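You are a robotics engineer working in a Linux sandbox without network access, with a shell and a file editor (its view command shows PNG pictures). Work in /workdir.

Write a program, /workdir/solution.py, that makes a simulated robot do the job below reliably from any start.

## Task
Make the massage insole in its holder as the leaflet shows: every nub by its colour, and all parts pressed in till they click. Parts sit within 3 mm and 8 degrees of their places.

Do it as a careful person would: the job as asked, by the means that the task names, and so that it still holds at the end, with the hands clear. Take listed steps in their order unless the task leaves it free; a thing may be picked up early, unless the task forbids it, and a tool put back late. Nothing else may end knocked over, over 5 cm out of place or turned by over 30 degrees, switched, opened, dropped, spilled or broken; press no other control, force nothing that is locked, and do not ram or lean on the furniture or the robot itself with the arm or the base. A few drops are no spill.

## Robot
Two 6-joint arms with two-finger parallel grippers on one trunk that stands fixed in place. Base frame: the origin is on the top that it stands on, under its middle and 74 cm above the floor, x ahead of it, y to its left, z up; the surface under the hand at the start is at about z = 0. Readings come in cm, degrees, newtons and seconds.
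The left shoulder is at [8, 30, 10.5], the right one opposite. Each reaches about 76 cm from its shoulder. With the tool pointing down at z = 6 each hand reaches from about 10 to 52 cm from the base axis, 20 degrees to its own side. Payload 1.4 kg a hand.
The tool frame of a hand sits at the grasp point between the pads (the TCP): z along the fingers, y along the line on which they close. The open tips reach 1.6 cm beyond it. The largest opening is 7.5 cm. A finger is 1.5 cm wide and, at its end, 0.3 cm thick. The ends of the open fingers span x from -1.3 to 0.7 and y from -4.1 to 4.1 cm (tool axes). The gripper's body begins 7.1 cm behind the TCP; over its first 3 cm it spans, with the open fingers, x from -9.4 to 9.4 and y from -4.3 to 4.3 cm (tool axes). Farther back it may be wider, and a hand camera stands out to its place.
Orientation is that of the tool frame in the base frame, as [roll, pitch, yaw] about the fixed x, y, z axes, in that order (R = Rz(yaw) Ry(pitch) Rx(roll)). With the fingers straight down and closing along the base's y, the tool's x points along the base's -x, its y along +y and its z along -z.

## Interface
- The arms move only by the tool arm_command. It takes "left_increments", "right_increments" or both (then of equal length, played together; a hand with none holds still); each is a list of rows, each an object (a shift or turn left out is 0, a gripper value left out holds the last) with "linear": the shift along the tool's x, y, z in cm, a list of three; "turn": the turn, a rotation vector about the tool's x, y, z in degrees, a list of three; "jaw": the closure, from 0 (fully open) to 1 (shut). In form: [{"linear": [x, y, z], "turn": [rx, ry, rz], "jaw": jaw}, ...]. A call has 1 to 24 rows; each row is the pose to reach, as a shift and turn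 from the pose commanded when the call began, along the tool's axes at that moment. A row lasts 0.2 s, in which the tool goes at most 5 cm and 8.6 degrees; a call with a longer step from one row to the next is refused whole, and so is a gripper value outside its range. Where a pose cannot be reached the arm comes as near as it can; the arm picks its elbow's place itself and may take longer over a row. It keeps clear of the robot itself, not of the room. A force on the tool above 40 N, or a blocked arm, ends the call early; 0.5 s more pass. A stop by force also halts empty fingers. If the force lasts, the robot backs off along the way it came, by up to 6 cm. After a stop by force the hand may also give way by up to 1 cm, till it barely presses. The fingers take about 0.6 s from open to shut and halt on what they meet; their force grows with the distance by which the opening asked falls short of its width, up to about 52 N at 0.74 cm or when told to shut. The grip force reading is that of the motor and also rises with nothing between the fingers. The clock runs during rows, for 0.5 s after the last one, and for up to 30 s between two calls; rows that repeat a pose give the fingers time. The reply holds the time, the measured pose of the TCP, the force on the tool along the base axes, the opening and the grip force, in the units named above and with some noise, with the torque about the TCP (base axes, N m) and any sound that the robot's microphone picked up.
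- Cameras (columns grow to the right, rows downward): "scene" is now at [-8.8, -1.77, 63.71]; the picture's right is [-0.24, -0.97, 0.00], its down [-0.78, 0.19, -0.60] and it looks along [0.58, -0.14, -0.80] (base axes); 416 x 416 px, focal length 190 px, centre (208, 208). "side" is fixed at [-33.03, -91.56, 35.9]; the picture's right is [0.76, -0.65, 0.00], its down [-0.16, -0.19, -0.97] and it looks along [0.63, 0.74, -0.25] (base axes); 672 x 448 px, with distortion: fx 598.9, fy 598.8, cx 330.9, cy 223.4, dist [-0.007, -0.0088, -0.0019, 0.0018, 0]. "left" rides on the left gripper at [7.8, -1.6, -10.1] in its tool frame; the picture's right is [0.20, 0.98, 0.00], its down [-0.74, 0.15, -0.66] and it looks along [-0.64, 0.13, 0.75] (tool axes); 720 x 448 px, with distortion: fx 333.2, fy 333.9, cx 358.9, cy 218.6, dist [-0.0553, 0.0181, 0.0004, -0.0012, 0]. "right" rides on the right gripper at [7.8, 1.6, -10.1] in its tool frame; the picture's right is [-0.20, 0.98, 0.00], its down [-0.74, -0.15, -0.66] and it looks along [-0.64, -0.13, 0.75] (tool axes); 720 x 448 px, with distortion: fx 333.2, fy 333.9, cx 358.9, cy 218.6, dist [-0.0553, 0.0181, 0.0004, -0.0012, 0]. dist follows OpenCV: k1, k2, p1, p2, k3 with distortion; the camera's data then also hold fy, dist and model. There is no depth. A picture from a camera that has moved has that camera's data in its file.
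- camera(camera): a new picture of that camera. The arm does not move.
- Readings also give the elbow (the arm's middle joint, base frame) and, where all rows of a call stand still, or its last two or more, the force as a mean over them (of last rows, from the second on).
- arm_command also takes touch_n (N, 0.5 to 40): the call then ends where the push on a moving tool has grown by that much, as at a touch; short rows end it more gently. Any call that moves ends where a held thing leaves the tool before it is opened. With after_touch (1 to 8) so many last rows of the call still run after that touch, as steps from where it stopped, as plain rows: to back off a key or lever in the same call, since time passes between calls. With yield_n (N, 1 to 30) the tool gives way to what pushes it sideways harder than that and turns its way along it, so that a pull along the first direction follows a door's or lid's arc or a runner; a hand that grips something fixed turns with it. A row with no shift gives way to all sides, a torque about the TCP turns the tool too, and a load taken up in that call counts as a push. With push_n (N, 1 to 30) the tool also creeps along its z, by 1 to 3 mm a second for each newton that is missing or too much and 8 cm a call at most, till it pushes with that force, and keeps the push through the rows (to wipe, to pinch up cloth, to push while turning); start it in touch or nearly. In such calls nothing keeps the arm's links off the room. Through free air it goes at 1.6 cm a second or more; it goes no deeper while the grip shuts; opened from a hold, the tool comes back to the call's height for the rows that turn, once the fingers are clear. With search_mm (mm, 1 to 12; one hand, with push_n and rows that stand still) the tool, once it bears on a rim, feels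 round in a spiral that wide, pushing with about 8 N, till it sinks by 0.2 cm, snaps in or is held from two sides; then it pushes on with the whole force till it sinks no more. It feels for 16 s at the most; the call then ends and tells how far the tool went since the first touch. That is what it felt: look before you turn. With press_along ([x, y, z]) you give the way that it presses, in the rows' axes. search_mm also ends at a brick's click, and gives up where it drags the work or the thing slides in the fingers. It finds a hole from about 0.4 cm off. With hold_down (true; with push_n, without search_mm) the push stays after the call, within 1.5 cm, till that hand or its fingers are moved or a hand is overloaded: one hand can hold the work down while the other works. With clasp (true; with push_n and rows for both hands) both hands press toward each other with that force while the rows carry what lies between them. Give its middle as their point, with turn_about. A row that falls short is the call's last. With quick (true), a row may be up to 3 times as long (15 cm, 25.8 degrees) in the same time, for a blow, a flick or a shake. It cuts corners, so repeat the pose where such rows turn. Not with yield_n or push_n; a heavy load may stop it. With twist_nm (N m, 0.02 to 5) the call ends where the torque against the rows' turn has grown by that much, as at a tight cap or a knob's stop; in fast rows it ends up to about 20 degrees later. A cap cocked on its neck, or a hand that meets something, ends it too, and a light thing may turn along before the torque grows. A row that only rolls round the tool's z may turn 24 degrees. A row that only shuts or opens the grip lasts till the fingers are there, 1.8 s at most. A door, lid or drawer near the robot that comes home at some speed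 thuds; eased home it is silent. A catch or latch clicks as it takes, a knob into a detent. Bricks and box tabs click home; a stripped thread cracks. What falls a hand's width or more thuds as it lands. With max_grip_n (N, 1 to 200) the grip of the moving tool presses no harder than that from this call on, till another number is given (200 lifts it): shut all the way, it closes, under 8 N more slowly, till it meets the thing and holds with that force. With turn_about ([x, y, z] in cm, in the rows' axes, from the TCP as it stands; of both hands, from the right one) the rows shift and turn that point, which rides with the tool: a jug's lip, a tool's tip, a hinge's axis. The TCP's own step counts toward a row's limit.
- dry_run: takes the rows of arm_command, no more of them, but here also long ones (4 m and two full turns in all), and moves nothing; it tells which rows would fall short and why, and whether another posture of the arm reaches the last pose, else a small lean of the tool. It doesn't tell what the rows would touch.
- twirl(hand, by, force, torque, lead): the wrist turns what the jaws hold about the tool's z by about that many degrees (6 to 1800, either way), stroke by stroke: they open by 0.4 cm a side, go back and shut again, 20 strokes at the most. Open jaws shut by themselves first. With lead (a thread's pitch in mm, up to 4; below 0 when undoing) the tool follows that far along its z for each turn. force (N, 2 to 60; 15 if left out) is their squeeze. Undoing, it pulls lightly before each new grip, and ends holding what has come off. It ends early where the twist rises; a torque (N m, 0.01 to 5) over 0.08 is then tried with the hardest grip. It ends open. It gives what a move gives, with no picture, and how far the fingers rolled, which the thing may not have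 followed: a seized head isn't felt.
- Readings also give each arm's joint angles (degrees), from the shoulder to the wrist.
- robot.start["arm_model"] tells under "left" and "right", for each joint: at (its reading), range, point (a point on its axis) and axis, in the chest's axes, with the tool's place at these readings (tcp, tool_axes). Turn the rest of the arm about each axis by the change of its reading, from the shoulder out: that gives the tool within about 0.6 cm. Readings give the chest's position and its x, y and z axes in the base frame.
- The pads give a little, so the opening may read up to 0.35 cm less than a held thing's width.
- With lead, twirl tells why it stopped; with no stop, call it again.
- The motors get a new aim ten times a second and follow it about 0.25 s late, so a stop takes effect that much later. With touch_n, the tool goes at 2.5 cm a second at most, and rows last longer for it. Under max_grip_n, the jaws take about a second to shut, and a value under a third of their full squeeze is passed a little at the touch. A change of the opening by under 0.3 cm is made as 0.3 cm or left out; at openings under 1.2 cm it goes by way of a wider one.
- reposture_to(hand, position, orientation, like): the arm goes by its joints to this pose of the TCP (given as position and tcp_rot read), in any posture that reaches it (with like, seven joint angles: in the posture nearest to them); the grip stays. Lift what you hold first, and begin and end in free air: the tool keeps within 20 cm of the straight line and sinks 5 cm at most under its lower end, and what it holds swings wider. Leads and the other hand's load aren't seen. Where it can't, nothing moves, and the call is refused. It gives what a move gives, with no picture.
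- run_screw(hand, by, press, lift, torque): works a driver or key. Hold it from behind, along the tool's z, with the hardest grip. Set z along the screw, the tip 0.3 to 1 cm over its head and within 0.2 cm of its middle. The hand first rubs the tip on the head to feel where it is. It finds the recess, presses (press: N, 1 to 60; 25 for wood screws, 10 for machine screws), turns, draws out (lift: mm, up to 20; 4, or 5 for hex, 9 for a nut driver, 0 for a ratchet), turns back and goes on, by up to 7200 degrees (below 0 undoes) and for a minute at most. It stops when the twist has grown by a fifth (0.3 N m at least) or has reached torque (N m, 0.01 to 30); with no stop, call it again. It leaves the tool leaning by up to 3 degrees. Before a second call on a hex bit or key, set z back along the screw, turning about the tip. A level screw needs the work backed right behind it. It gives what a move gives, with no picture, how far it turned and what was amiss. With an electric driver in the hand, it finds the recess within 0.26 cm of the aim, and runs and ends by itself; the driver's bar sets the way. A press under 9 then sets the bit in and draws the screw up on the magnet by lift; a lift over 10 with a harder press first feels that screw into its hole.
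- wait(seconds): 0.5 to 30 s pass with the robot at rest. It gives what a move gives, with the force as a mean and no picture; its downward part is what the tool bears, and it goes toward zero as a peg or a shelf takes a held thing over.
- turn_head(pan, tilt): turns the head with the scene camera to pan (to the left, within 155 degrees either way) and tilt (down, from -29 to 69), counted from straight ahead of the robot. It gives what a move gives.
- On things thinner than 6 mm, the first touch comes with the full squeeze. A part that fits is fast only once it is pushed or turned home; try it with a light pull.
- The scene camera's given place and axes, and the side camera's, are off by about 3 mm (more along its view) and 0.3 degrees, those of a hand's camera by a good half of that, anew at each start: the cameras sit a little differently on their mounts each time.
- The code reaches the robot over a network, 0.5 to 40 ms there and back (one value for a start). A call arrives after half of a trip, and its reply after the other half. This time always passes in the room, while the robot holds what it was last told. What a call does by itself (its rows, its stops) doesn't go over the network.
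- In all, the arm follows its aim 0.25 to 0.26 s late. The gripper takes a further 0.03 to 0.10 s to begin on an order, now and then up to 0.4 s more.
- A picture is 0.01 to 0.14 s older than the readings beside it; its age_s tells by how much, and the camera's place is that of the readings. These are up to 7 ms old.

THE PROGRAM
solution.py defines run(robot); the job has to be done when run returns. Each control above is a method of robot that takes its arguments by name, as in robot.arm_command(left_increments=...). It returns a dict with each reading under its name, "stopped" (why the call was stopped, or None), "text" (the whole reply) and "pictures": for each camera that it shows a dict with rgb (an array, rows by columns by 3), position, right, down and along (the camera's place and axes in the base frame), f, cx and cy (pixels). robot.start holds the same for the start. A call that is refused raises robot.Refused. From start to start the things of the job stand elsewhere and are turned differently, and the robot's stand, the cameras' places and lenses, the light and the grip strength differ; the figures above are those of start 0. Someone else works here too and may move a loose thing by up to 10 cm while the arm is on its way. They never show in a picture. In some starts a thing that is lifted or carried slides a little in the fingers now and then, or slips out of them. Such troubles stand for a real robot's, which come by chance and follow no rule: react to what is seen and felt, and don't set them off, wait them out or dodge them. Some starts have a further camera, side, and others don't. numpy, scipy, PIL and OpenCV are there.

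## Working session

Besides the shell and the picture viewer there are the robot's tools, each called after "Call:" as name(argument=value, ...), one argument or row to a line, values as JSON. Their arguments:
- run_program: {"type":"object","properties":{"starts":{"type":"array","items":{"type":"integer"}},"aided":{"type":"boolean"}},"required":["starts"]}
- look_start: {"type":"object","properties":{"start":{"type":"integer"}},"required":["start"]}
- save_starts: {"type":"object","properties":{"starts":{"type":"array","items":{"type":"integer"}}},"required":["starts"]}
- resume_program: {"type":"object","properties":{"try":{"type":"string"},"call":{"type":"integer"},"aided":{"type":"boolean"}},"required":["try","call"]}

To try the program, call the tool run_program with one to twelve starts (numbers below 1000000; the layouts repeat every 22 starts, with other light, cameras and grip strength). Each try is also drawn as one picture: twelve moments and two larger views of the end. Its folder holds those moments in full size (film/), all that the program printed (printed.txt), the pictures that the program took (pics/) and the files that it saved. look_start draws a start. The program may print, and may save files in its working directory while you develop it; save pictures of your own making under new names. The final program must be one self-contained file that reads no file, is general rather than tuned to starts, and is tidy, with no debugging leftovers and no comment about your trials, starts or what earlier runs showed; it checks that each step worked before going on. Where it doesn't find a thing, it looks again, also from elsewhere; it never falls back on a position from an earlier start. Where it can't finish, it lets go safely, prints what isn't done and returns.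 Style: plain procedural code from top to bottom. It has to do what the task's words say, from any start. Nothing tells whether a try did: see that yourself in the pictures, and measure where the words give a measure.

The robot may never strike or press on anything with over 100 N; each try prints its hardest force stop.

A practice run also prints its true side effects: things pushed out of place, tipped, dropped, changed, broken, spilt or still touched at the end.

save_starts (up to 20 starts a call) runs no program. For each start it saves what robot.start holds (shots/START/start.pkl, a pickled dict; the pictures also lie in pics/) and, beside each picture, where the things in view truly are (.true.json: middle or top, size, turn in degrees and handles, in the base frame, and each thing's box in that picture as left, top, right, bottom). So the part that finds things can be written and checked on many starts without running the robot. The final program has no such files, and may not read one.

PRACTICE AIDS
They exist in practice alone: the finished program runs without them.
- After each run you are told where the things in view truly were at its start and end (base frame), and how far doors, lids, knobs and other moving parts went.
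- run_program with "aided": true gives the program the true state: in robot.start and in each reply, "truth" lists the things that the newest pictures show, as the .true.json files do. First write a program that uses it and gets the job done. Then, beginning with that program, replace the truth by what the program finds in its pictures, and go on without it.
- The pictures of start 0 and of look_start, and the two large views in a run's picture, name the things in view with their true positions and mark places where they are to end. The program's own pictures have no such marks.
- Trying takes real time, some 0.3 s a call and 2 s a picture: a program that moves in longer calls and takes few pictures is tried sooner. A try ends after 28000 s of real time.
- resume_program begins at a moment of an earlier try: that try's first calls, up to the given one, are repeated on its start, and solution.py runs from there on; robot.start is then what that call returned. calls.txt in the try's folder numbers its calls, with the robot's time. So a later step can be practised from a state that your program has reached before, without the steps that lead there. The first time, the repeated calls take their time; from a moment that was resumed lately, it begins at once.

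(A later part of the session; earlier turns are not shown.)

```bash
cd /workdir/dev; cat p2_vision.py
```

```text
# ---------------------------------------------------------------- pictures

def make_view(picture, camera=None):
    """A picture with its lens and the pose of its camera (by default the pose given with it)."""
    if camera is None:
        camera = pose(picture['position'])
        axes = np.array([picture['right'], picture['down'], picture['along']]).T
        camera[:3, :3] = Rotation.from_matrix(axes).as_matrix()
    rgb = np.asarray(picture['rgb'], np.float32)
    return SimpleNamespace(rgb=rgb, grey=rgb.mean(2), soft=cv2.GaussianBlur(np.log(rgb + 10), (0, 0), 1.0),
                           camera=camera, clear=np.ones(rgb.shape[:2], np.uint8),
                           focal=np.array([picture['f'], picture.get('fy', picture['f'])]),
                           centre=np.array([picture['cx'], picture['cy']]),
                           dist=np.array(picture.get('dist', np.zeros(5)), float))


def project(view, points):
    local = (points - view.camera[:3, 3]) @ view.camera[:3, :3]
    depth = np.maximum(local[..., 2], 0.5 * np.hypot(local[..., 0], local[..., 1]) + 1e-6)
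    x, y = local[..., 0] / depth, local[..., 1] / depth
    k1, k2, p1, p2, k3 = view.dist
    r2 = x * x + y * y
    gain = 1 + r2 * (k1 + r2 * (k2 + r2 * k3))
    bent = [x * gain + 2 * p1 * x * y + p2 * (r2 + 2 * x * x), y * gain + p1 * (r2 + 2 * y * y) + 2 * p2 * x * y]
    return np.stack(bent, -1) * view.focal + view.centre


def on_level(view, pixel, z):
    """Where the ray through a pixel meets the level z."""
    normalised = np.reshape((np.asarray(pixel, float) - view.centre) / view.focal, (1, 1, 2))
    ray = view.camera[:3, :3] @ np.r_[cv2.undistortPoints(normalised, np.eye(3), view.dist).ravel(), 1]
    return view.camera[:3, 3] + ray * (z - view.camera[2, 3]) / min(ray[2], -0.01)


def sample(image, pixels):
    return cv2.remap(image, pixels.astype(np.float32), None, cv2.INTER_LINEAR, borderMode=cv2.BORDER_REPLICATE)


def in_sight(view, pixels, margin=3):
    height, width = view.clear.shape
    inside = np.all((pixels >= margin) & (pixels < (width - margin, height - margin)), axis=-1)
    columns, rows = np.moveaxis(np.clip(pixels, 0, (width - 1, height - 1)).astype(int), -1, 0)
    return inside & (view.clear[rows, columns] > 0)


def from_above(view, image, centre, radius, z, density):
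    """The image laid out on the level z round centre (columns along x, rows along y), and where it is valid."""
    steps = np.arange(-int(radius * density), int(radius * density) + 1) / density
    x, y = np.meshgrid(centre[0] + steps, centre[1] + steps)
    pixels = project(view, np.dstack([x, y, np.full_like(x, z)]))
    return sample(image, pixels), in_sight(view, pixels) & (x < TABLE_DEPTH)


# ---------------------------------------------------------------- shapes
# A contour is an array of rows (point, direction along it), with the thing on its left as seen by the camera.

def footbed_outline(count):
    spline = CubicSpline(np.arange(len(OUTLINE) + 1), OUTLINE + OUTLINE[:1], bc_type='periodic')
    steps = np.arange(count) * len(OUTLINE) / count
    along = spline(steps, 1)
    return np.c_[spline(steps), 0 * steps, along / np.linalg.norm(along, axis=1, keepdims=True), 0 * steps]


def straight_edges(corners, counts):
    rows = []
    for first, last, count in zip(np.array(corners), np.array(corners[1:]), counts):
        along = (last - first) / np.linalg.norm(last - first)
        rows += [np.r_[first + (last - first) * (k + 0.5) / count, along] for k in range(count)]
    return np.array(rows)


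def hole_rim(centre, radius, count, half_length=0.0):
    angles = (np.arange(count) + 0.5) * 2 * np.pi / count
    x = centre[0] + radius * np.cos(angles) + half_length * np.sign(np.cos(angles))
    return np.c_[x, centre[1] + radius * np.sin(angles), 0 * x, np.sin(angles), -np.cos(angles), 0 * x]


def footbed_contour(filled=()):
    rims = {HEEL_HOLE: hole_rim(HEEL_HOLE, 0.62, 16), ARCH_SLOT: hole_rim(ARCH_SLOT, 0.42, 20, 1.1)}
    rims.update({hole: hole_rim(hole, 0.31, 10) for hole in NUB_HOLES})
    return [footbed_outline(168)] + [rim for hole, rim in rims.items() if hole not in filled]


def turned(profile, stretch=1.0):
    """Points on a body turned from a profile of (radius, height) and stretched along x."""
    radius, height = np.transpose(profile)
    angle = np.linspace(0, 2 * np.pi, 36, endpoint=False)[:, None]
    return np.stack([stretch * radius * np.cos(angle), radius * np.sin(angle), height + 0 * angle], -1).reshape(-1, 3)


def silhouette(body, eye, count):
    """The contour of a convex body as seen from eye, which is given in the body's frame."""
    ahead = (body.mean(0) - eye) / np.linalg.norm(body.mean(0) - eye)
    right = np.cross(ahead, np.eye(3)[np.argmin(np.abs(ahead))])
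    seen = (body - eye) @ np.c_[right, np.cross(ahead, right)] / ((body - eye) @ ahead)[:, None]
    hull = cv2.convexHull(np.float32(seen * 1000), clockwise=True, returnPoints=False).ravel()
    hull = np.r_[hull, hull[0]]
    lengths = np.r_[0, np.cumsum(np.linalg.norm(np.diff(seen[hull], axis=0), axis=1))]

    def around(shares):
        return np.array([np.interp(shares % 1 * lengths[-1], lengths, column) for column in body[hull].T]).T

    shares = np.arange(count) / count
    along = around(shares + 0.01) - around(shares - 0.01)
    along -= np.outer(along @ ahead, ahead)
    return np.c_[around(shares), along / np.linalg.norm(along, axis=1, keepdims=True)]


def board_contour(eye, occupied):
    """The board's rim, the sockets' feet and the nubs in them. The board's frame lies on the sockets' tops."""
    contours = [straight_edges([BOARD_RIM[k - 1], BOARD_RIM[k]], [18]) for k in range(4)]
    for socket in SOCKETS:
        shift = np.r_[socket, 0, 0, 0, 0]
        foot = silhouette(turned(SOCKET), eye - shift[:3], 24)
        top = silhouette(turned(NUB), eye - shift[:3], 24) if socket in occupied else hole_rim((0, 0), 0.33, 10)
        contours.append(np.vstack([foot[foot[:, 2] < -0.2], top]) + shift)
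    return contours


# ---------------------------------------------------------------- finding and fitting

def edge_strength(rise, kind):
    """How much a rise in red, green and blue, going outward, looks like the edge of a thing of some shade."""
    return np.sqrt(np.mean(rise ** 2, -1)) if kind == 'any' else -rise @ SHADES[kind]


def find_edges(view, points, ahead, kind, reach):
    """Across a contour, look for the edge within reach pixels: its offset and contrast at each point."""
    pixels = project(view, points)
    along = project(view, ahead) - pixels
    along /= np.linalg.norm(along, axis=1, keepdims=True) + 1e-9
    across = along[:, ::-1] * (-1, 1)
    steps = np.arange(-reach - 4, reach + 4.1, 0.5)
    lines = pixels[:, None] + across[:, None] * steps[:, None]
    profiles = sum(sample(view.rgb, lines + k * along[:, None]) for k in (-1, 0, 1)) / 3
    profiles /= profiles.mean(2).max(1)[:, None, None] + 10
    if kind == 'line':
        response = -12 * gaussian_filter1d(profiles.mean(2), 3, order=2, axis=1)
    else:
        response = edge_strength(4 * gaussian_filter1d(profiles, 2, order=1, axis=1), kind)
    before, here, after = response[:, :-2], response[:, 1:-1], response[:, 2:]
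    peaks = (here >= before) & (here > after) & (np.abs(steps[1:-1]) <= reach)
    best = np.arange(len(pixels)), np.argmax(peaks * here * np.exp(-0.5 * (steps[1:-1] / reach) ** 2), axis=1)
    between = 0.25 * (before - after)[best] / np.minimum((before - 2 * here + after)[best], -1e-6)
    return pixels, across, steps[1:-1][best[1]] + between.clip(-0.5, 0.5), (here * peaks)[best]


def slide(view, pixels, across, kind, reach):
    """Shift a contour as a whole, by up to reach pixels, to where it lies best on edges. Gives shift and score."""
    shifts = np.stack(np.meshgrid(*[np.arange(-reach, reach + 1)] * 2), -1).reshape(-1, 1, 2)
    rise = sample(view.soft, pixels + shifts + 1.5 * across) - sample(view.soft, pixels + shifts - 1.5 * across)
    scores = np.tanh(edge_strength(rise, kind) / 0.25).mean(1)
    best = np.argmax(scores * (1 - 0.15 * np.sum(shifts[:, 0] ** 2, 1) / reach ** 2))
    return shifts[best, 0], scores[best]


def fit(view, shape, guess, spread, kind, reaches=(12, 8, 5, 3, 2, 2), slides=0):
    """Lay a shape onto the picture's edges, starting from a guessed pose that is good to spread (shifts, turns).

    shape(eye) gives a list of contours. In the first rounds (slides) each of them is matched as a whole.
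    The result has the pose, its covariance, and the number and share of the visible points that lie on an edge.
    """
    change, stiffness = np.zeros(6), np.diag(1 / np.square(spread))
    result = SimpleNamespace(pose=guess, covariance=np.linalg.inv(stiffness), count=0, share=0.0)
    for turn, reach in enumerate(reaches):
        frame = nudged(guess, change)
        contours = shape(apply(np.linalg.inv(frame), view.camera[:3, 3]))
        rows = np.vstack([np.c_[contour, np.full(len(contour), index)] for index, contour in enumerate(contours)])
        rows = rows[in_sight(view, project(view, apply(frame, rows[:, :3])))]
        if len(rows) < 6:
            return result
        points, ahead = rows[:, :3], rows[:, :3] + 0.05 * rows[:, 3:6]
        pixels, across, offsets, contrast = find_edges(view, apply(frame, points), apply(frame, ahead), kind, reach)
        for index in np.unique(rows[:, 6]) if turn < slides else []:
            part = rows[:, 6] == index
            shift, score = slide(view, pixels[part], across[part], kind, reach)
            offsets[part], contrast[part] = across[part] @ shift, score * 0.15 * part.sum() / len(contours[int(index)])
        moved = [project(view, apply(nudged(guess, change + 0.01 * unit), points)) for unit in np.eye(6)]
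        slopes = np.sum((np.array(moved) - pixels) * across, axis=2).T / 0.01
        trust = np.clip((contrast - 0.02) / 0.08, 0, 1) / (0.25 * reach) ** 2
        step = np.zeros(6)
        for _ in range(6):
            weights = trust / (1 + ((offsets - slopes @ step) / (0.3 * reach + 0.1)) ** 2) ** 2
            information = (slopes.T * weights) @ slopes + stiffness
            step = np.linalg.solve(information, (slopes.T * weights) @ offsets - stiffness @ change)
        change += step
    matched = (np.abs(offsets - slopes @ step) < 1.0) & (contrast > 0.03)
    return SimpleNamespace(pose=nudged(guess, change), covariance=np.linalg.inv(information),
                           count=int(matched.sum()), share=matched.mean())


def best_placement(maps, marks, centre, radius, z, yaws, density):
    """Slide and turn a set of marks over score maps. marks(yaw) gives rows (x, y, index of the map)."""
    size, span = maps[0].shape[0], 2 * int(radius * density) + 1
    corner, best = (size - span) // 2, (-np.inf, None)
    for yaw in yaws:
        rows = marks(yaw)
        total = np.zeros((span, span), np.float32)
        for x, y, index in rows:
            row, column = corner + int(round(y * density)), corner + int(round(x * density))
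            total += maps[int(index)][row:row + span, column:column + span]
        _, score, _, place = cv2.minMaxLoc(total)
        if score / len(rows) > best[0]:
            best = score / len(rows), flat(*(centre[:2] + (np.array(place) - span // 2) / density), z, yaw)
    return best


def find_outline(view, kind, centre, radius, z, yaws):
    """Search for the footbed's outline: a bright shape, or the holder's white line. Gives a score and a pose."""
    density = 3 if radius > 15 else 5
    image, valid = from_above(view, np.log(view.grey + 10), centre, radius + 14, z, 2 * density)
    image = cv2.GaussianBlur(image, (0, 0), 1.2)
    valid = cv2.erode(valid.astype(np.uint8), np.ones((9, 9)))

    def shifted(angle, distance):
        shift = np.float32([[1, 0, -np.cos(angle) * distance], [0, 1, -np.sin(angle) * distance]])
        return cv2.warpAffine(image, shift, image.shape[::-1], borderMode=cv2.BORDER_REPLICATE)

    maps = []
    for angle in np.arange(16) * np.pi / 8:
        outside, inside = shifted(angle, 4), shifted(angle, -4)
        score = (inside - outside) / 0.4 if kind == 'bright' else (image - np.maximum(inside, outside)) / 0.12
        score = cv2.dilate(np.clip(score, 0, 1) * valid, np.ones((3, 3)))
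        maps.append(cv2.GaussianBlur(np.where(valid, score, 0.25).astype(np.float32), (0, 0), 1.0)[::2, ::2].copy())
    outline = footbed_outline(56)

    def marks(yaw):
        outward = np.degrees(np.arctan2(outline[:, 4], outline[:, 3])) - 90 + yaw
        return np.c_[apply(flat(0, 0, 0, yaw), outline[:, :3])[:, :2], np.round(outward / 22.5) % 16]

    return best_placement(maps, marks, centre, radius, z, yaws, density)


def find_board(view, centre, radius, z, yaws):
    """Search for the grid of nubs and sockets, as spots that stand out. Gives a score and a pose."""
    density = 4
    image, valid = from_above(view, np.log(view.rgb + 10), centre, radius + 15, z + 0.4, density)
    ground = cv2.medianBlur(np.uint8(image * 45), 15) / np.float32(45)
    spots = np.linalg.norm(cv2.GaussianBlur(image - ground, (0, 0), 1.2), axis=2)
    around = cv2.dilate(spots, np.uint8(np.abs(np.hypot(*np.mgrid[-11:12, -11:12]) - 10) < 1))
    score = cv2.GaussianBlur(cv2.dilate(np.clip((spots - around) / 0.3, 0, 1), np.ones((3, 3))), (0, 0), 1.0)
    score = np.where(valid, score, 0.25).astype(np.float32)
    sockets = np.c_[SOCKETS, np.zeros(len(SOCKETS))]
    return best_placement([score], lambda yaw: apply(flat(0, 0, 0, yaw), sockets), centre, radius, z, yaws, density)


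def chroma(image):
    """Colours free of brightness, from a picture of logarithms."""
    return image[..., :2] - image[..., 2:]


def colour_of(view, frame):
    """The colour of the nub that stands at a pose, or None if it is hidden."""
    spots = project(view, apply(frame, turned([(0.15, 0.7), (0.3, 0.7)])))
    seen = np.median(chroma(sample(view.soft, spots[None]))[0], axis=0)
    if in_sight(view, spots).all():
        return min(COLOURS, key=lambda colour: np.linalg.norm(seen - COLOURS[colour]))


def find_pad(view, colour, half_size, centre, radius, z, yaws):
    """Search for a patch of a pad's colour and size. Gives a score and a pose."""
    density = 5
    image, valid = from_above(view, view.soft, centre, radius + 5, z + 0.6, density)
    tint = np.where(valid, image @ SHADES[colour], np.nan)
    score = np.nan_to_num(np.clip((tint - np.nanmedian(np.r_[tint.ravel(), 0])) / 0.3, 0, 1)).astype(np.float32)
    rings = np.vstack([turned([(size, 0)])[::2] * (*half_size, 0) + (0, 0, size > 1) for size in (0.4, 0.8, 1.4)])
    return best_placement([1.5 * score, -2 * score], lambda yaw: apply(flat(0, 0, 0, yaw), rings), centre, radius, z,
                          yaws if half_size[0] > half_size[1] + 0.1 else [np.mean(yaws)], density)
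```

```bash
cd /workdir/dev; cat p3_arm.py
```

```text
# ---------------------------------------------------------------- the arms
# The joints trail their command by LAG, and truly stand off their readings by offsets that are learnt from pictures.

class Trouble(Exception):
    """A step can't be done."""


class Dropped(Exception):
    """A held part has left the fingers."""


def read(arm, reply):
    tool = pose(reply[arm.name + '_position'])
    tool[:3, :3] = Rotation.from_euler('xyz', reply[arm.name + '_tcp_rot'], degrees=True).as_matrix()
    arm.joints, arm.gap, arm.reply = inverse(arm.side, tool), reply[arm.name + '_finger_gap'], reply
    for sound in re.findall('snap|click|pop', ' '.join(re.findall('heard.*', reply['text']))):
        arm.clicked = sound != 'pop'
    if arm.gap < 0.5 * arm.load or arm.load and 'left the tool' in (reply['stopped'] or ''):
        arm.aim, arm.synced, arm.load = arm.joints, False, 0
        raise Dropped


def make_arm(robot, name):
    side = SIDES[name]
    mount = pose(np.multiply(CAMERA_PLACE, (1, side, 1)))
    mount[:3, :3] = Rotation.from_matrix(np.multiply(CAMERA_AXES, [[side, 1, 1], [1, side, side], [side, 1, 1]])).as_matrix()
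    arm = SimpleNamespace(robot=robot, name=name, side=side, mount=mount, offsets=np.zeros(6), synced=False,
                          clicked=False, load=0, covariance=np.diag(np.square([0.2, 1.5, 1.5, 2.5, 2.0, 3.0])))
    read(arm, robot.start)
    arm.aim, arm.home = arm.joints, raised(hand(arm), 2)
    return arm


def hand(arm):
    """The true pose of the tool, as far as it is known."""
    return forward(arm.side, arm.joints + arm.offsets)


def margin(arm, frame):
    """How far from its end the most strained joint stays at a pose."""
    joints = inverse(arm.side, frame) - arm.offsets
    return min(np.min(joints - JOINT_LOW), np.min(JOINT_HIGH - joints))


def bearing(arm, point):
    return np.degrees(np.arctan2(point[1] - 30 * arm.side, point[0] - 6))


def within_reach(arm, frame):
    """The pose, with the fingers leant away from the arm's base as far as it takes to reach it."""
    angle = np.radians(bearing(arm, frame[:3, 3]))
    leant = [nudged(frame, lean * np.array([0, 0, 0, np.sin(angle), -np.cos(angle), 0])) for lean in range(0, 40, 2)]
    return max(leant, key=lambda option: min(margin(arm, option), 2))


def viewpoint(arm, target, distance, yaw=None):
    """A pose from which the hand's camera sees the target above the fingertips."""
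    yaw = bearing(arm, target) if yaw is None else yaw
    options = [hand_pose(target, yaw, tilt, apply(arm.mount, (0, -0.3 * distance, 0.95 * distance)))
               for tilt in range(-10, 41, 5)]
    return max(options, key=lambda option: min(margin(arm, option), 3))


def lag(joints):
    return LAG + (0, np.clip((joints[1] - 30) / 100, 0, 0.4), 0, 0, 0, 0)


def send(arm, aims, jaw=None, **options):
    """Command the sets of joint angles in turn, with rows between them where they lie far apart."""
    steps = []
    for first, last in zip([arm.aim] + aims, aims):
        change = difference(forward(arm.side, last), forward(arm.side, first))
        count = int(max(np.linalg.norm(change[:3]) / 4.6, np.linalg.norm(change[3:]) / 8)) + 1
        steps += list(np.linspace(first, last, count + 1)[1:])
    for first in range(0, len(steps), 24):
        back, rows = np.linalg.inv(forward(arm.side, arm.aim)), []
        for arm.aim in steps[first:first + 24]:
            step = difference(back @ forward(arm.side, arm.aim), np.eye(4))
            rows.append({'linear': step[:3].tolist(), 'turn': step[3:].tolist()} | ({} if jaw is None else {'jaw': jaw}))
        reply = arm.robot.arm_command(**{arm.name + '_increments': rows}, **options)
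        read(arm, reply)
        if reply['stopped'] or 'out of reach' in reply['text']:
            arm.aim, arm.synced = arm.joints, False
            break
    return reply


def path(arm, start, goal, pace):
    """Poses from start to goal that swing round the arm's base, at most pace apart."""
    base = pose((6, 30 * arm.side, 0))
    first, last = (complex(*(frame - base)[:2, 3]) for frame in (start, goal))
    swing = np.degrees(np.angle(last / first))

    def swung(share):
        return base @ flat(0, 0, 0, swing * share) @ np.linalg.inv(base)

    change = difference(swung(-1) @ goal, start)
    length = np.hypot(np.linalg.norm(change[:3]), np.radians(swing) * max(abs(first), abs(last)))
    turn = np.linalg.norm(change[3:] + (0, 0, swing))
    count = int(max(length / pace, turn / 5.5)) + 1
    shares = np.arange(1, count + 1) / count
    if count > 2:
        shares = np.r_[shares[:-1], 1 - 0.35 / count, 1]
    return [swung(share) @ nudged(start, change * share) for share in shares]


def drive(arm, goal, jaw=None, pace=3.2, **options):
    """Go to a pose, each joint's command leading it by its lag."""
    joints, slack, aims = arm.joints, arm.aim - arm.joints, []
    for frame in path(arm, hand(arm), goal, pace):
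        if margin(arm, frame) < 0:
            frame = within_reach(arm, frame)
        wanted = inverse(arm.side, frame) - arm.offsets
        slack = np.clip(slack + 6 * (wanted - joints), -lag(wanted), lag(wanted))
        joints = wanted
        aims.append(wanted + slack)
    return send(arm, aims, jaw, **options)


def synchronise(arm):
    """A stop leaves the commanded pose unknown. In free air, command a known one."""
    if not arm.synced:
        aim = forward(arm.side, arm.aim)
        orientation = Rotation.from_matrix(aim[:3, :3]).as_euler('xyz', degrees=True)
        with suppress(arm.robot.Refused):
            read(arm, arm.robot.reposture_to(hand=arm.name, position=aim[:3, 3].tolist(),
                                             orientation=orientation.tolist(),
                                             like=arm.reply[arm.name + '_joint angles']))
            arm.synced = True


def travel(arm, goal, jaw=None, height=8.0):
    """Rise, cross over the work, and come down to a pose in free air. Tells whether the arm got there."""
    here = hand(arm)
    far = np.linalg.norm(difference(goal, here)[:2]) > 1.5 or not arm.synced
    stops = [raised(frame, height - frame[2, 3]) for frame in (here, goal) if far and frame[2, 3] < height - 1]
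    for stop in stops + [goal]:
        for _ in range(3):
            if drive(arm, stop, jaw if stop is goal else None)['stopped']:
                return False
            if np.abs(arm.aim - arm.joints).max() > 3:
                arm.aim, arm.synced = arm.joints, False
            if np.linalg.norm(difference(stop, hand(arm))[:3]) < 1.5:
                break
        else:
            return False
        if hand(arm)[2, 3] > height - 1.5:
            synchronise(arm)
    return True


def lower(arm, goal, point, tolerance):
    """Come down to a pose, anew till a point of the tool lies within tolerance of its place, along the tool's axes."""
    bias = np.zeros(3)
    for _ in range(4):
        drive(arm, pose(bias) @ goal, pace=0.8)
        miss = apply(goal, point) - apply(hand(arm), point)
        if np.all(np.abs(apply(np.linalg.inv(levelled(goal)), goal[:3, 3] + miss)) < tolerance):
            return True
        bias += 0.6 * miss
        drive(arm, raised(goal, 1.5))
    return False


def wrist_step(arm, tip, target):
    """The turns of the shoulder and the wrist's joints that take a frame on the tool to a place and heading."""
    slopes = jacobian(arm.side, arm.joints + arm.offsets, tip[:3, 3])[np.ix_([0, 1, 2, 5], [1, 3, 4, 5])]
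    return np.linalg.solve(slopes, difference(target, hand(arm) @ tip)[[0, 1, 2, 5]])


def poise(arm, tip, target, height):
    """Hold a frame on the tool so that the shoulder alone would lower it by height onto the target.

    The wrist sticks and slips, so it always comes in from the same side, anew till it is there.
    """
    rise = jacobian(arm.side, arm.joints + arm.offsets, tip[:3, 3])[2, 1]
    lift = wrist_step(arm, tip, target)[0] + height / rise
    upper = arm.joints[:3] + (0, lift + np.clip(3 * lift, -1.2, 0.4), 0)
    aims = [np.r_[(arm.aim[:3] + upper) / 2, arm.joints[3:]], np.r_[upper, arm.joints[3:]]]
    for attempt in range(4):
        wrist = arm.joints[3:] + wrist_step(arm, tip, target)[1:] + 0.85 * LAG[3:]
        send(arm, aims + [np.r_[upper, wrist - run_up] for run_up in (1.2, 1.8, 1.8, 1.2, 0.6, 0.0)])
        short = wrist_step(arm, tip, target)
        say('poise short', short, 'height %.2f' % (-short[0] * rise))  #DBG
        if np.hypot(*short[1:3]) < 0.16 + 0.04 * attempt or not arm.synced:
            return
        aims = []


def leaning(arm, point, force):
    """How far the joints' commands must lead them to push a point of the tool straight down."""
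    return -force * np.degrees(jacobian(arm.side, arm.joints + arm.offsets, point)[2]) / 100 / STIFFNESS


def probe(arm, point, depth):
    """Lower a point of the tool by the shoulder alone, then push on lightly."""
    start = np.r_[arm.joints[0], arm.aim[1], arm.joints[2:]]
    landed = start.copy()
    landed[1] = arm.joints[1] + 0.75 - depth / jacobian(arm.side, arm.joints + arm.offsets, point)[2, 1]
    push = leaning(arm, point, 5)
    send(arm, list(np.linspace(start, landed, 4)) + [landed + share * push for share in (0.3, 0.65, 1)])


def press(arm, point, force):
    """Push a point of the tool straight down, and ease off again."""
    pushing = arm.joints + leaning(arm, point, force)
    send(arm, list(np.linspace(arm.aim, pushing, 7)[1:]) + [pushing] * 2)
    send(arm, list(np.linspace(arm.aim, arm.joints, 4)[1:]))


def jaw_for(gap):
    return float(np.clip(1 - gap / 7.5, 0, 1))


def set_jaw(arm, gap, **options):
    return send(arm, [arm.aim], jaw_for(gap), **options)


def calibrate_camera(arm):
    """Find how the camera sits on the hand from the outline of the wide open fingers."""
    view = make_view(arm.robot.camera(camera=arm.name)['pictures'][arm.name], arm.mount)
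    contours = [straight_edges(np.multiply(FINGER, (1, side, 1))[::side], [12, 12, 3, 4, 20][::side])
                for side in (1, -1)]
    found = fit(view, lambda eye: contours, np.eye(4), [0.2] * 6, 'black')
    if found.share > 0.65:
        arm.mount = np.linalg.inv(found.pose) @ arm.mount
    return found.share > 0.65


def hide(view, points, margin=4):
    """Mark the part of the picture that a convex thing covers."""
    hull = cv2.convexHull(project(view, points).astype(np.int32))
    cv2.fillConvexPoly(view.clear, hull, 0)
    cv2.polylines(view.clear, [hull], True, 0, 2 * margin)


def look(arm):
    view = make_view(arm.robot.camera(camera=arm.name)['pictures'][arm.name], hand(arm) @ arm.mount)
    finger = np.array(FINGER + FINGER_ROOT) - (0, (7.5 - arm.gap) / 2, 0)
    for side in (1, -1):
        hide(view, apply(hand(arm), finger * (1, side, 1)))
    view.clear[335:, 80:640] = 0
    return view


def learn(arm, found, z):
    """Learn the joint offsets from a thing that lies level at height z. Gives its pose as then seen."""
    local = np.linalg.inv(hand(arm)) @ found.pose

    def misfit(offsets):
        frame = forward(arm.side, arm.joints + offsets) @ local
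        return np.r_[frame[2, 3] - z, np.degrees([-frame[1, 2], frame[0, 2]])]

    slopes = np.array([misfit(arm.offsets + 0.01 * unit) - misfit(arm.offsets) for unit in np.eye(6)]).T / 0.01
    arm.covariance = arm.covariance + np.eye(6) * 0.05 ** 2
    noise = 0.12 ** 2 * slopes @ slopes.T + 4 * found.covariance[2:5, 2:5] + np.diag([0.03, 0.1, 0.1]) ** 2
    gain = arm.covariance @ slopes.T @ np.linalg.inv(slopes @ arm.covariance @ slopes.T + noise)
    arm.offsets = arm.offsets - gain @ misfit(arm.offsets)
    arm.covariance = arm.covariance - gain @ slopes @ arm.covariance
    return hand(arm) @ local
```

```bash
cd /workdir/dev; cat p4_things.py
```

```text
# ---------------------------------------------------------------- keeping track of things
# Each arm remembers where it saw a thing, and from which joint angles, so that its own errors cancel.

def make_thing(name, z, shape, kind, search, least, **more):
    thing = SimpleNamespace(name=name, z=z, shape=shape, kind=kind, search=search, least=least, slides=0,
                            large=True, rough=None, seen={})
    vars(thing).update(more)
    return thing


def make_pad(name, colour, body):
    return make_thing(name, SOCKET_TOP, lambda eye: [silhouette(body, eye, 60)], colour,
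                      lambda view, *area: find_pad(view, colour, body[:, :2].max(0), *area), 30, large=False)


def where(arm, thing):
    if arm.name not in thing.seen:
        return thing.rough
    joints, local = thing.seen[arm.name]
    return forward(arm.side, joints + arm.offsets) @ local


def sight(work, arm, thing, view):
    """Find a thing in a picture: where it was, else round about. Tells whether it was found."""
    last = where(arm, thing)
    for radius, turn in ((0, 0), (4, 8), (18, 40))[arm.name not in thing.seen:]:
        guess, spread, reaches = last, [0.5, 0.5, 0.5, 1, 1, 1], (16, 8, 5, 3, 2, 2)
        if radius:
            guess = thing.search(view, last[:2, 3], radius, thing.z, yaw_of(last) + np.arange(-turn, turn + 1, 2))[1]
            spread, reaches = [1, 1, 1, 3, 3, 3], (22, 14, 10, 6, 4, 2, 2)
        if not thing.large:
            spread = np.r_[spread[:2], 0.25, 0.5, 0.5, spread[5]]
        elif not radius and np.abs(arm.joints - thing.seen[arm.name][0]).max() < 8:
            spread = [0.15, 0.15, 0.1, 0.3, 0.3, 0.3]
        masked = copy(view)
        masked.clear = view.clear.copy()
        for part in work.parts if thing is work.bed else []:
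            if part.state == 'in':
                hide(masked, apply(guess @ part.seat, part.body), 6)
        found = fit(masked, thing.shape, guess, spread, thing.kind, reaches, thing.slides)
        if found.share > 0.75 and found.count > (thing.least if radius else 25) and slant_of(found.pose) < 10:
            if np.linalg.norm(difference(found.pose, last)[:2]) > 3:
                thing.seen = {}
                say('NOTE moved', thing.name, difference(found.pose, last)[:2])  #DBG
            thing.seen[arm.name] = arm.joints, np.linalg.inv(hand(arm)) @ found.pose
            place = learn(arm, found, thing.z) if thing.large else found.pose
            thing.rough = flat(*place[:2, 3], thing.z, yaw_of(place))
            for socket in work.nubs if thing is work.board else []:
                work.nubs[socket] = colour_of(view, found.pose @ pose((*socket, 0))) or work.nubs[socket]
            return True
    return False


def survey(work, things):
    """Search the whole table for things with the head's camera. What is hidden keeps its last known place."""
    view = make_view(work.robot.camera(camera='scene')['pictures']['scene'])
    for thing in things:
        score, place = thing.search(view, np.array([28.0, 0.0]), 48, thing.z, np.arange(-42, 43, 3))
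        say('survey', thing.name, '%.2f' % score, place[:3, 3], '%.0f' % yaw_of(place))  #DBG
        thing.seen = {}
        if score > (0.3 if thing.large else 0.55) and place[0, 3] > 8:
            thing.rough = place


def bring(work, arm, goal, jaw=None, height=8.0):
    """Park the other arm and travel to a pose."""
    for other in work.arms:
        if other is not arm and np.linalg.norm(difference(other.home, hand(other))[:3]) > 3:
            travel(other, other.home, height=11)
    if not (travel(arm, goal, jaw, height) or travel(arm, goal, jaw, height + 3)):
        raise Trouble(f'the {arm.name} arm is blocked')


def locate(work, arm, thing):
    """Look for a thing from above, from more than one side, and with the head's camera if that fails."""
    for attempt, (distance, turn) in enumerate(((27, 0), (36, 30), (30, 0), (36, -30))):
        if attempt == 2:
            travel(arm, arm.home, height=11)
            survey(work, [thing])
        target = thing.rough[:3, 3]
        bring(work, arm, viewpoint(arm, target, distance, bearing(arm, target) + turn), None if arm.load else 0.0, 11)
        if sight(work, arm, thing, look(arm)):
            return
    raise Trouble(f'the {thing.name} is not to be found')
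```

```bash
cd /workdir/dev; cat p5_steps.py; cat tail.py ex9.py
```

```text
# ---------------------------------------------------------------- gripping

def grip_pose(seat, yaw, tilt):
    """The tool's pose with the fingertips round a seat and just clear of it."""
    return hand_pose(apply(flat(*seat, yaw), (0.01 * tilt - 0.52, 0, 0.24)), yaw, tilt, FINGER_CORNER)


def comfort(arm, tool):
    """How well a pose suits an arm: off the ends of its joints, elbow bent, clear of both arms' bases."""
    joints = inverse(arm.side, tool) - arm.offsets
    camera = np.hypot(*(apply(tool, arm.mount[:3, 3])[:2] - (6, 30 * arm.side)))
    other = np.hypot(*(tool[:2, 3] - (6, -30 * arm.side)))
    return (min(margin(arm, tool), 5) + 0.15 * min(inverse(arm.side, raised(tool, 2))[2], 45) + min(camera - 13, 0)
            + min(other - 23, 0) - 0.01 * abs(joints[5]))


def room(work, tool, width):
    """The least distance from the fingers to the parts in the footbed, for a tool pose in the footbed's frame."""
    fingers = apply(tool, [(x, side * (width / 2 + 0.45), 0.7) for x in np.linspace(-1.3, 0.7, 6) for side in (1, -1)])
    return min([1.0] + [(np.linalg.norm((fingers - part.seat[:3, 3])[:, :2] / part.half_size, axis=1).min() - 1)
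                        * part.half_size[1] for part in work.parts if part.state == 'in'])


def plan(work, part, source, target):
    """Choose the arm and the grips, in the part's frame, for taking a part at one pose and seating it at another."""
    best = None
    for arm in work.arms:
        for tilt in range(0, 37, 3):
            grips = [grip_pose(part.grip_at, turn, tilt) for turn in part.turns]
            taking = np.array([comfort(arm, source @ grip) for grip in grips])
            seating = np.array([comfort(arm, target @ grip) + 15 * min(room(work, part.seat @ grip, width) - 0.5, 0)
                                for grip, width in zip(grips, part.widths)])
            if part.keyed:
                taking = seating = np.minimum(taking, seating)
            score = min(taking.max(), seating.max()) + 0.1 * (taking.max() + seating.max()) - 0.08 * tilt
            if best is None or score > best.score:
                turn = part.turns[seating.argmax()] - part.turns[taking.argmax()]
                best = SimpleNamespace(score=score, arm=arm, taking=grips[taking.argmax()], tilt=tilt,
                                       seat=part.seat @ flat(0, 0, 0, turn), width=part.widths[taking.argmax()])
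    say('plan', part.name, best.arm.name, 'score %.1f' % best.score, 'tilt', best.tilt, 'turns %.0f %.0f' % (yaw_of(best.taking @ pose(turn=(0, 180, 0))), yaw_of(best.seat @ best.taking @ pose(turn=(0, 180, 0)))))  #DBG
    if min(margin(best.arm, source @ best.taking), margin(best.arm, target @ np.linalg.inv(part.seat) @ best.seat @ best.taking)) < -3:
        raise Trouble(f'no arm reaches both the {part.name} and its place')
    return best


def holds(arm, width):
    return 0.6 * width < arm.gap < width + 0.25


def take(work, part):
    """Pick a part up. Gives the plan for it, with its pose in the tool's frame as held."""
    source, base = part.source, work.holder if part.source is work.bed else work.bed
    for _ in range(8):
        spot = part.spot(work, part)
        grip = plan(work, part, source.rough @ spot, base.rough @ part.seat)
        arm = grip.arm
        unseen = [thing for thing in (base, source) if arm.name not in thing.seen]
        if unseen:
            for thing in unseen:
                locate(work, arm, thing)
            continue
        bring(work, arm, raised(where(arm, source) @ spot @ grip.taking, 2.3), jaw_for(grip.width + part.slack))
        if not sight(work, arm, source, look(arm)):
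            source.seen = {}
            continue
        goal = where(arm, source) @ spot @ grip.taking
        miss = difference(raised(goal, 2.3), hand(arm))
        if np.linalg.norm(miss[:3]) > 0.9 or np.linalg.norm(miss[3:]) > 6:
            continue
        if source is work.board and work.nubs[part.socket] != part.colour:
            continue
        if not lower(arm, goal, FINGER_CORNER, (0.25, 0.4, 0.16)):
            continue
        view = look(arm)
        if not sight(work, arm, source, view):
            drive(arm, raised(goal, 2.3))
            continue
        send(arm, [0.3 * arm.aim + 0.7 * arm.joints] * 4, 1.0, max_grip_n=part.squeeze)
        grip.held = np.linalg.inv(hand(arm)) @ where(arm, source) @ spot
        say('held', grip.held[:3, 3], 'wanted', np.linalg.inv(grip.taking)[:3, 3])  #DBG
        if holds(arm, grip.width):
            drive(arm, raised(hand(arm), 3.5), pace=1.2)
        if holds(arm, grip.width):
            part.state, arm.load = 'held', arm.gap
            grip.held[:3, 3] -= (0, apply(grip.held, part.grip_at)[1], 0)
            grip.grasped = grip.held
            return grip
        set_jaw(arm, grip.width + part.slack)
        drive(arm, raised(hand(arm), 2.3))
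    raise Trouble(f'the {part.name} could not be picked up')


def look_in_hand(work, grip, part):
    """Take a picture, measure the held part in it and mask it out."""
    arm = grip.arm
    view = look(arm)
    local = copy(view)
    local.camera = arm.mount
    if part.source is work.bed:
        squash = np.array([1, min(arm.gap / grip.width, 1), 1])
        found = fit(local, lambda eye: [rows * np.tile(squash, 2) for rows in footbed_contour()], grip.held,
                    [0.4, 0.2, 0.4, 2, 4, 2], 'bright', (20, 12, 8, 5, 3, 2, 2))
        body = footbed_outline(60)[:, :3] * (squash + 0.03)
    else:
        spread = [0.05, 0.03, 0.05, 0.3, 0.3, 0.3] if part.source is work.board else [0.1, 0.05, 0.1, 0.4, 0.4, 1]
        found = fit(local, lambda eye: [silhouette(part.body, eye, 60)], grip.grasped, spread, part.colour,
                    (8, 5, 3, 2, 2))
        body = part.body
    if found.share > 0.6:
        if np.linalg.norm(difference(found.pose, grip.held)[:3]) > 0.2: say('NOTE slid', difference(found.pose, grip.held))  #DBG
        grip.held = found.pose
    else: say('NOTE lost in hand')  #DBG
    if part.source is work.bed:
        cv2.fillPoly(view.clear, [project(local, apply(grip.held, body)).astype(np.int32)], 0)
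    else:
        hide(local, apply(grip.held, body), 7)
    return view


# ---------------------------------------------------------------- the steps

def lay_footbed(work, part):
    holder, bed = work.holder, work.bed
    grip = take(work, part)
    arm = grip.arm

    def goal():
        return where(arm, holder) @ part.seat @ np.linalg.inv(grip.held)

    aside = 8 * np.sign(hand(arm)[1, 3] - goal()[1, 3])
    bring(work, arm, pose((0, aside, 3.5)) @ goal(), height=7.5)
    sight(work, arm, holder, look_in_hand(work, grip, part))
    bring(work, arm, raised(goal(), 1.8), height=7.5)
    for _ in range(4):
        view = look_in_hand(work, grip, part)
        rim = fit(view, lambda eye: [straight_edges(HOLDER_RIM, (60, 20, 60))], where(arm, holder),
                  [0.02, 0.2, 0.1, 0.2, 0.2, 0.5], 'any', (8, 5, 3, 2, 2))
        seat = (rim.pose if rim.share > 0.6 else where(arm, holder)) @ part.seat
        miss = difference(seat, hand(arm) @ grip.held) * (1, 1, 0, 1, 1, 1)
        say('bed miss', miss)  #DBG
        if np.hypot(*miss[:2]) < 0.12 and abs(miss[5]) < 0.5:
            break
        poise(arm, grip.held, raised(seat, 0.9), 0.7)
    drive(arm, raised(hand(arm), seat[2, 3] - (hand(arm) @ grip.held)[2, 3] - 0.1), pace=0.5)
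    arm.load = 0
    set_jaw(arm, 7.5)
    drive(arm, raised(hand(arm), 4), pace=1.5)
    bed.z, bed.rough, bed.seen = HOLDER_TOP + FOOTBED_THICKNESS, holder.rough @ part.seat, {}
    part.state = 'laid'


def insert(work, grip, part):
    """Set a held part's stem into its hole, by light touches that are each checked in a picture."""
    arm, bed = grip.arm, work.bed
    for approach in range(4):
        joints = inverse(arm.side, where(arm, bed) @ grip.seat @ np.linalg.inv(grip.held))
        joints[1] += 2.3 / jacobian(arm.side, joints)[2, 1]
        bring(work, arm, forward(arm.side, joints))
        for touches in range(6):
            if not sight(work, arm, bed, look_in_hand(work, grip, part)):
                locate(work, arm, bed)
                break
            tip, hole = grip.held @ pose((0, 0, -STEM)), where(arm, bed) @ grip.seat
            miss = difference(hole, hand(arm) @ tip)
            say('miss', part.name, touches, miss, 'in tool', miss[:3] @ hand(arm)[:3, :3], 'held', grip.held[:3, 3])  #DBG
            if miss[2] > 0.4 and np.hypot(*miss[:2]) < 0.35:
                return True
            if np.hypot(*wrist_step(arm, tip, hole)[1:3]) > 3 or touches == 5:
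                break
            if touches > 1:
                hole = hole @ flat(0, 0, 0, 137 * touches + 60 * approach) @ flat(0.1, 0, 0, -137 * touches - 60 * approach)
            poise(arm, tip, hole, 0.55)
            probe(arm, tip[:3, 3], (hand(arm) @ tip - hole)[2, 3] + 0.1)
    return False


def press_on_top(work, arm, part):
    """Press a part that stands in its hole with the shut fingertips. Tells whether it clicked."""
    top = apply(part.seat, (0, 0, part.body[:, 2].max() + 0.15))
    tips = (0, 0, 1.6)
    for force in (22, 27):
        bed = where(arm, work.bed)
        options = [hand_pose(apply(bed, top), yaw_of(bed) + turn, tilt, tips)
                   for turn in range(-90, 91, 15) for tilt in (0, 10, 20)]
        local = np.linalg.inv(bed) @ max(options, key=lambda option: comfort(arm, option) - 0.08 * slant_of(option @ pose(turn=(0, 180, 0))))
        bring(work, arm, raised(bed @ local, 2), 1.0)
        if not sight(work, arm, work.bed, look(arm)):
            locate(work, arm, work.bed)
            continue
        if lower(arm, raised(where(arm, work.bed) @ local, 0.3), tips, (0.2, 0.2, 0.25)):
            probe(arm, tips, 0.4)
            press(arm, tips, force)
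        drive(arm, raised(hand(arm), 2.5))
        say('on top', force, arm.clicked)  #DBG
        if arm.clicked:
            return True
    return False


def install(work, part):
    say('INSTALL', part.name)  #DBG
    grip = take(work, part)
    arm = grip.arm
    if part.source is work.board:
        del work.nubs[part.socket]
    arm.clicked = False
    try:
        if not insert(work, grip, part):
            raise Trouble(f'the {part.name} does not go into its hole')
        press(arm, grip.held[:3, 3], 23)
        arm.load = 0
        set_jaw(arm, arm.gap + 0.8)
    except Dropped:
        say('NOTE dropped at', hand(arm)[:3, 3])
        look(arm)
        travel(arm, raised(hand(arm), 6), 0.0)
        look(arm)
        return
    say('pressed', part.name, arm.clicked)  #DBG
    drive(arm, raised(hand(arm), 3), pace=1.0)
    part.state = 'in'
    if not (arm.clicked or press_on_top(work, arm, part)):
        raise Trouble(f'the {part.name} did not click')


def nub_spot(work, part):
    """The socket of the next nub of a part's colour, in the board's frame."""
    sockets = [socket for colour in (part.colour, None) for socket in work.nubs if work.nubs[socket] == colour]
    if not sockets:
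        raise Trouble(f'there is no {part.name} left')
    part.socket = sockets[0]
    return pose((*part.socket, 0))


def make_part(name, source, seat, body, turns, widths, **more):
    part = SimpleNamespace(name=name, source=source, seat=pose(seat), body=body, half_size=body[:, :2].max(0),
                           turns=turns, widths=np.broadcast_to(widths, len(turns)), state='waiting', keyed=True,
                           grip_at=(0, 0, 0), slack=2.0, squeeze=35, spot=lambda work, part: np.eye(4))
    vars(part).update(more)
    return part


def make_work(robot):
    work = SimpleNamespace(robot=robot, arms=[make_arm(robot, name) for name in SIDES], nubs=dict.fromkeys(SOCKETS))
    work.holder = make_thing('holder', HOLDER_TOP, lambda eye: [footbed_outline(168) * (0.99, 0.985, 1, 1, 1, 1)],
                             'line', lambda view, *area: find_outline(view, 'line', *area), 30)
    work.bed = make_thing('footbed', RAIL_TOP + FOOTBED_THICKNESS, lambda eye: footbed_contour(), 'bright',
                          lambda view, *area: find_outline(view, 'bright', *area), 50)
    work.board = make_thing('nub board', SOCKET_TOP, lambda eye: board_contour(eye, work.nubs), 'any', find_board, 40,
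                            slides=2)
    heel, arch = turned(HEEL), turned(ARCH, ARCH_STRETCH)
    work.pads = [make_pad('heel cushion', 'green', heel), make_pad('arch support', 'orange', arch)]
    around = np.arange(-135, 136, 15)
    nubs = [make_part(colour + ' nub', work.board, (*hole, 0), turned(NUB), around, 1.2, keyed=False, colour=colour,
                      slack=1.4, spot=nub_spot)
            for hole, colour in zip(NUB_HOLES, 4 * ['black'] + 3 * ['blue'] + 3 * ['yellow'])]
    work.parts = [make_part('footbed', work.bed, (0, 0, FOOTBED_THICKNESS), footbed_outline(60), [WAIST_YAW], 6.3,
                            grip_at=(*WAIST, -FOOTBED_THICKNESS), squeeze=20),
                  nubs[0],
                  make_part('heel cushion', work.pads[0], (*HEEL_HOLE, 0), heel, around, 4.0, colour='green'),
                  make_part('arch support', work.pads[1], (*ARCH_SLOT, 0), arch, [-90, 0, 90], [4.8, 2.6, 4.8], colour='orange')] + nubs[1:]
    return work


def run(robot):
    work = make_work(robot)
    for arm in work.arms:
        synchronise(arm)
        calibrate_camera(arm)
    survey(work, [work.holder, work.bed, work.board])
    for pad in work.pads:
        pad.rough = work.bed.rough
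    survey(work, work.pads)
    lay_footbed(work, work.parts[0])
    for part in work.parts[1:]:
        install(work, part)
    for arm in work.arms:
        travel(arm, arm.home, height=11)


# ================================================================ development logging
import pickle as _pickle, time as _time
np.set_printoptions(linewidth=200, precision=2, suppress=True)
_log = open('log.txt', 'w', buffering=1)
_count = [0]
def say(*a):
    print(*a, file=_log)
_send, _fit, _look, _learn = send, fit, look, learn
_calls = [0]
def send(arm, aims, jaw=None, **options):
    r = _send(arm, aims, jaw, **options)
    t = r['text']
    extra = [l for l in t.split('\n') if not l.startswith(('left_', 'right_', 'chest', 'head', 'time', 'truth', 'left joints allow', 'right joints allow'))]
    say('  send t=%.1f' % r['time'], arm.name, len(aims), jaw if jaw is None else round(jaw, 2), options or '', 'at', hand(arm)[:3, 3], 'slack', arm.aim - arm.joints, 'F', r[arm.name + '_contact_force'], 'gap', arm.gap, r[arm.name + '_finger_force'], r['stopped'] or '', ' | '.join(extra)[:400])
    return r
def look(arm):
    v = _look(arm)
    _count[0] += 1
    v.index = _count[0]
    _pickle.dump(dict(rgb=v.rgb.astype(np.uint8), camera=v.camera, clear=np.packbits(v.clear), focal=v.focal, centre=v.centre, dist=v.dist, hand=hand(arm), gap=arm.gap, name=arm.name, joints=arm.joints, offsets=arm.offsets), open('v%03d.pkl' % v.index, 'wb'))
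    say('LOOK', v.index, arm.name)
    return v
def fit(view, shape, guess, spread, kind, *a, **k):
    r = _fit(view, shape, guess, spread, kind, *a, **k)
    say('  fit', getattr(view, 'index', '-'), kind, 'n', r.count, 'share %.2f' % r.share, 'at', r.pose[:3, 3], 'yaw %.1f slant %.1f' % (yaw_of(r.pose), slant_of(r.pose)), 'moved', difference(r.pose, guess), 'sd', np.sqrt(np.diag(r.covariance)))
    if hasattr(view, 'index'):
        c = np.vstack(shape(apply(np.linalg.inv(r.pose), view.camera[:3, 3])))
        px = project(view, apply(r.pose, c[:, :3]))
        _pickle.dump(px[in_sight(view, px)], open('v%03d.fits' % view.index, 'ab'))
    return r
def learn(arm, found, z):
    p = _learn(arm, found, z)
    say('  learn', arm.name, arm.offsets, 'left over z %.2f slant %.2f' % (p[2, 3] - z, slant_of(p)))
    return p
_run = run
def run(robot):
    try:
        _run(robot)
    except Exception:
        import traceback; say(traceback.format_exc()); print(traceback.format_exc()[-200:])


def run(robot):
    rng = np.random.default_rng(int(abs(robot.start['left_position'][0]) * 100))
    work = make_work(robot)
    for arm in work.arms:
        synchronise(arm)
        calibrate_camera(arm)
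    survey(work, [work.holder, work.bed, work.board])
    for pad in work.pads:
        pad.rough = work.bed.rough
    survey(work, work.pads)
    lay_footbed(work, work.parts[0])
    order = [2, 3, 1, 4, 7, 10, 5, 8, 11]
    records = []
    for k in order:
        part = work.parts[k]
        try:
            grip = take(work, part)
            arm = grip.arm
            if part.source is work.board:
                del work.nubs[part.socket]
            goal = where(arm, work.bed) @ grip.seat @ np.linalg.inv(grip.held)
            arm.load = 0
            mode = rng.choice(['hover', 'transit', 'low'], p=[.4, .4, .2])
            if mode == 'transit':
                drive(arm, raised(hand(arm), 8 - hand(arm)[2, 3]))
                frames = path(arm, hand(arm), raised(goal, 8 - goal[2, 3]), 3.2)
                cut = int(rng.integers(1, len(frames) - 1))
                back, rows = np.linalg.inv(forward(arm.side, arm.aim)), []
                for i, f in enumerate(frames[:24]):
                    arm.aim = inverse(arm.side, f) - arm.offsets
                    step = difference(back @ forward(arm.side, arm.aim), np.eye(4))
                    rows.append({'linear': step[:3].tolist(), 'turn': step[3:].tolist()} | ({'jaw': jaw_for(arm.gap + .45)} if i >= cut else {}))
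                read(arm, robot.arm_command(**{arm.name + '_increments': rows}))
                at = frames[max(cut - 1, 0)][:3, 3]
            else:
                bring(work, arm, pose((*rng.normal(0, .2, 2), 2.3 if mode == 'hover' else 1.3)) @ goal)
                at = hand(arm)[:3, 3]
                set_jaw(arm, arm.gap + .45)
            robot.wait(seconds=1.5)
            views = []
            for distance, turn in ((27, 0), (19, 40), (19, -40)):
                target = np.r_[at[:2], 2]
                bring(work, arm, viewpoint(arm, target, distance, bearing(arm, target) + turn), 0.0, 11)
                v = look(arm)
                for thing in (work.bed, work.board):
                    if arm.name in thing.seen and np.linalg.norm(thing.rough[:2, 3] - at[:2]) < 14: sight(work, arm, thing, v)
                truth = robot.camera(camera=arm.name)['truth']
                views.append((v.index, truth))
                mine = [t for t in truth if t['name'].startswith(part.name.split()[0]) and np.hypot(*(np.array(t['centre'][:2]) - at[:2])) < 25]
            say('DROP', part.name, mode, at, [(t['centre'], t['tilt'], t['yaw']) for t in mine])
            records.append(dict(name=part.name, mode=mode, at=at, views=views, bed=where(arm, work.bed), board=where(arm, work.board), holder=work.holder.rough, nubs=dict(work.nubs)))
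            _pickle.dump(records, open('drops.pkl', 'wb'))
        except Exception:
            import traceback; say(traceback.format_exc())
```

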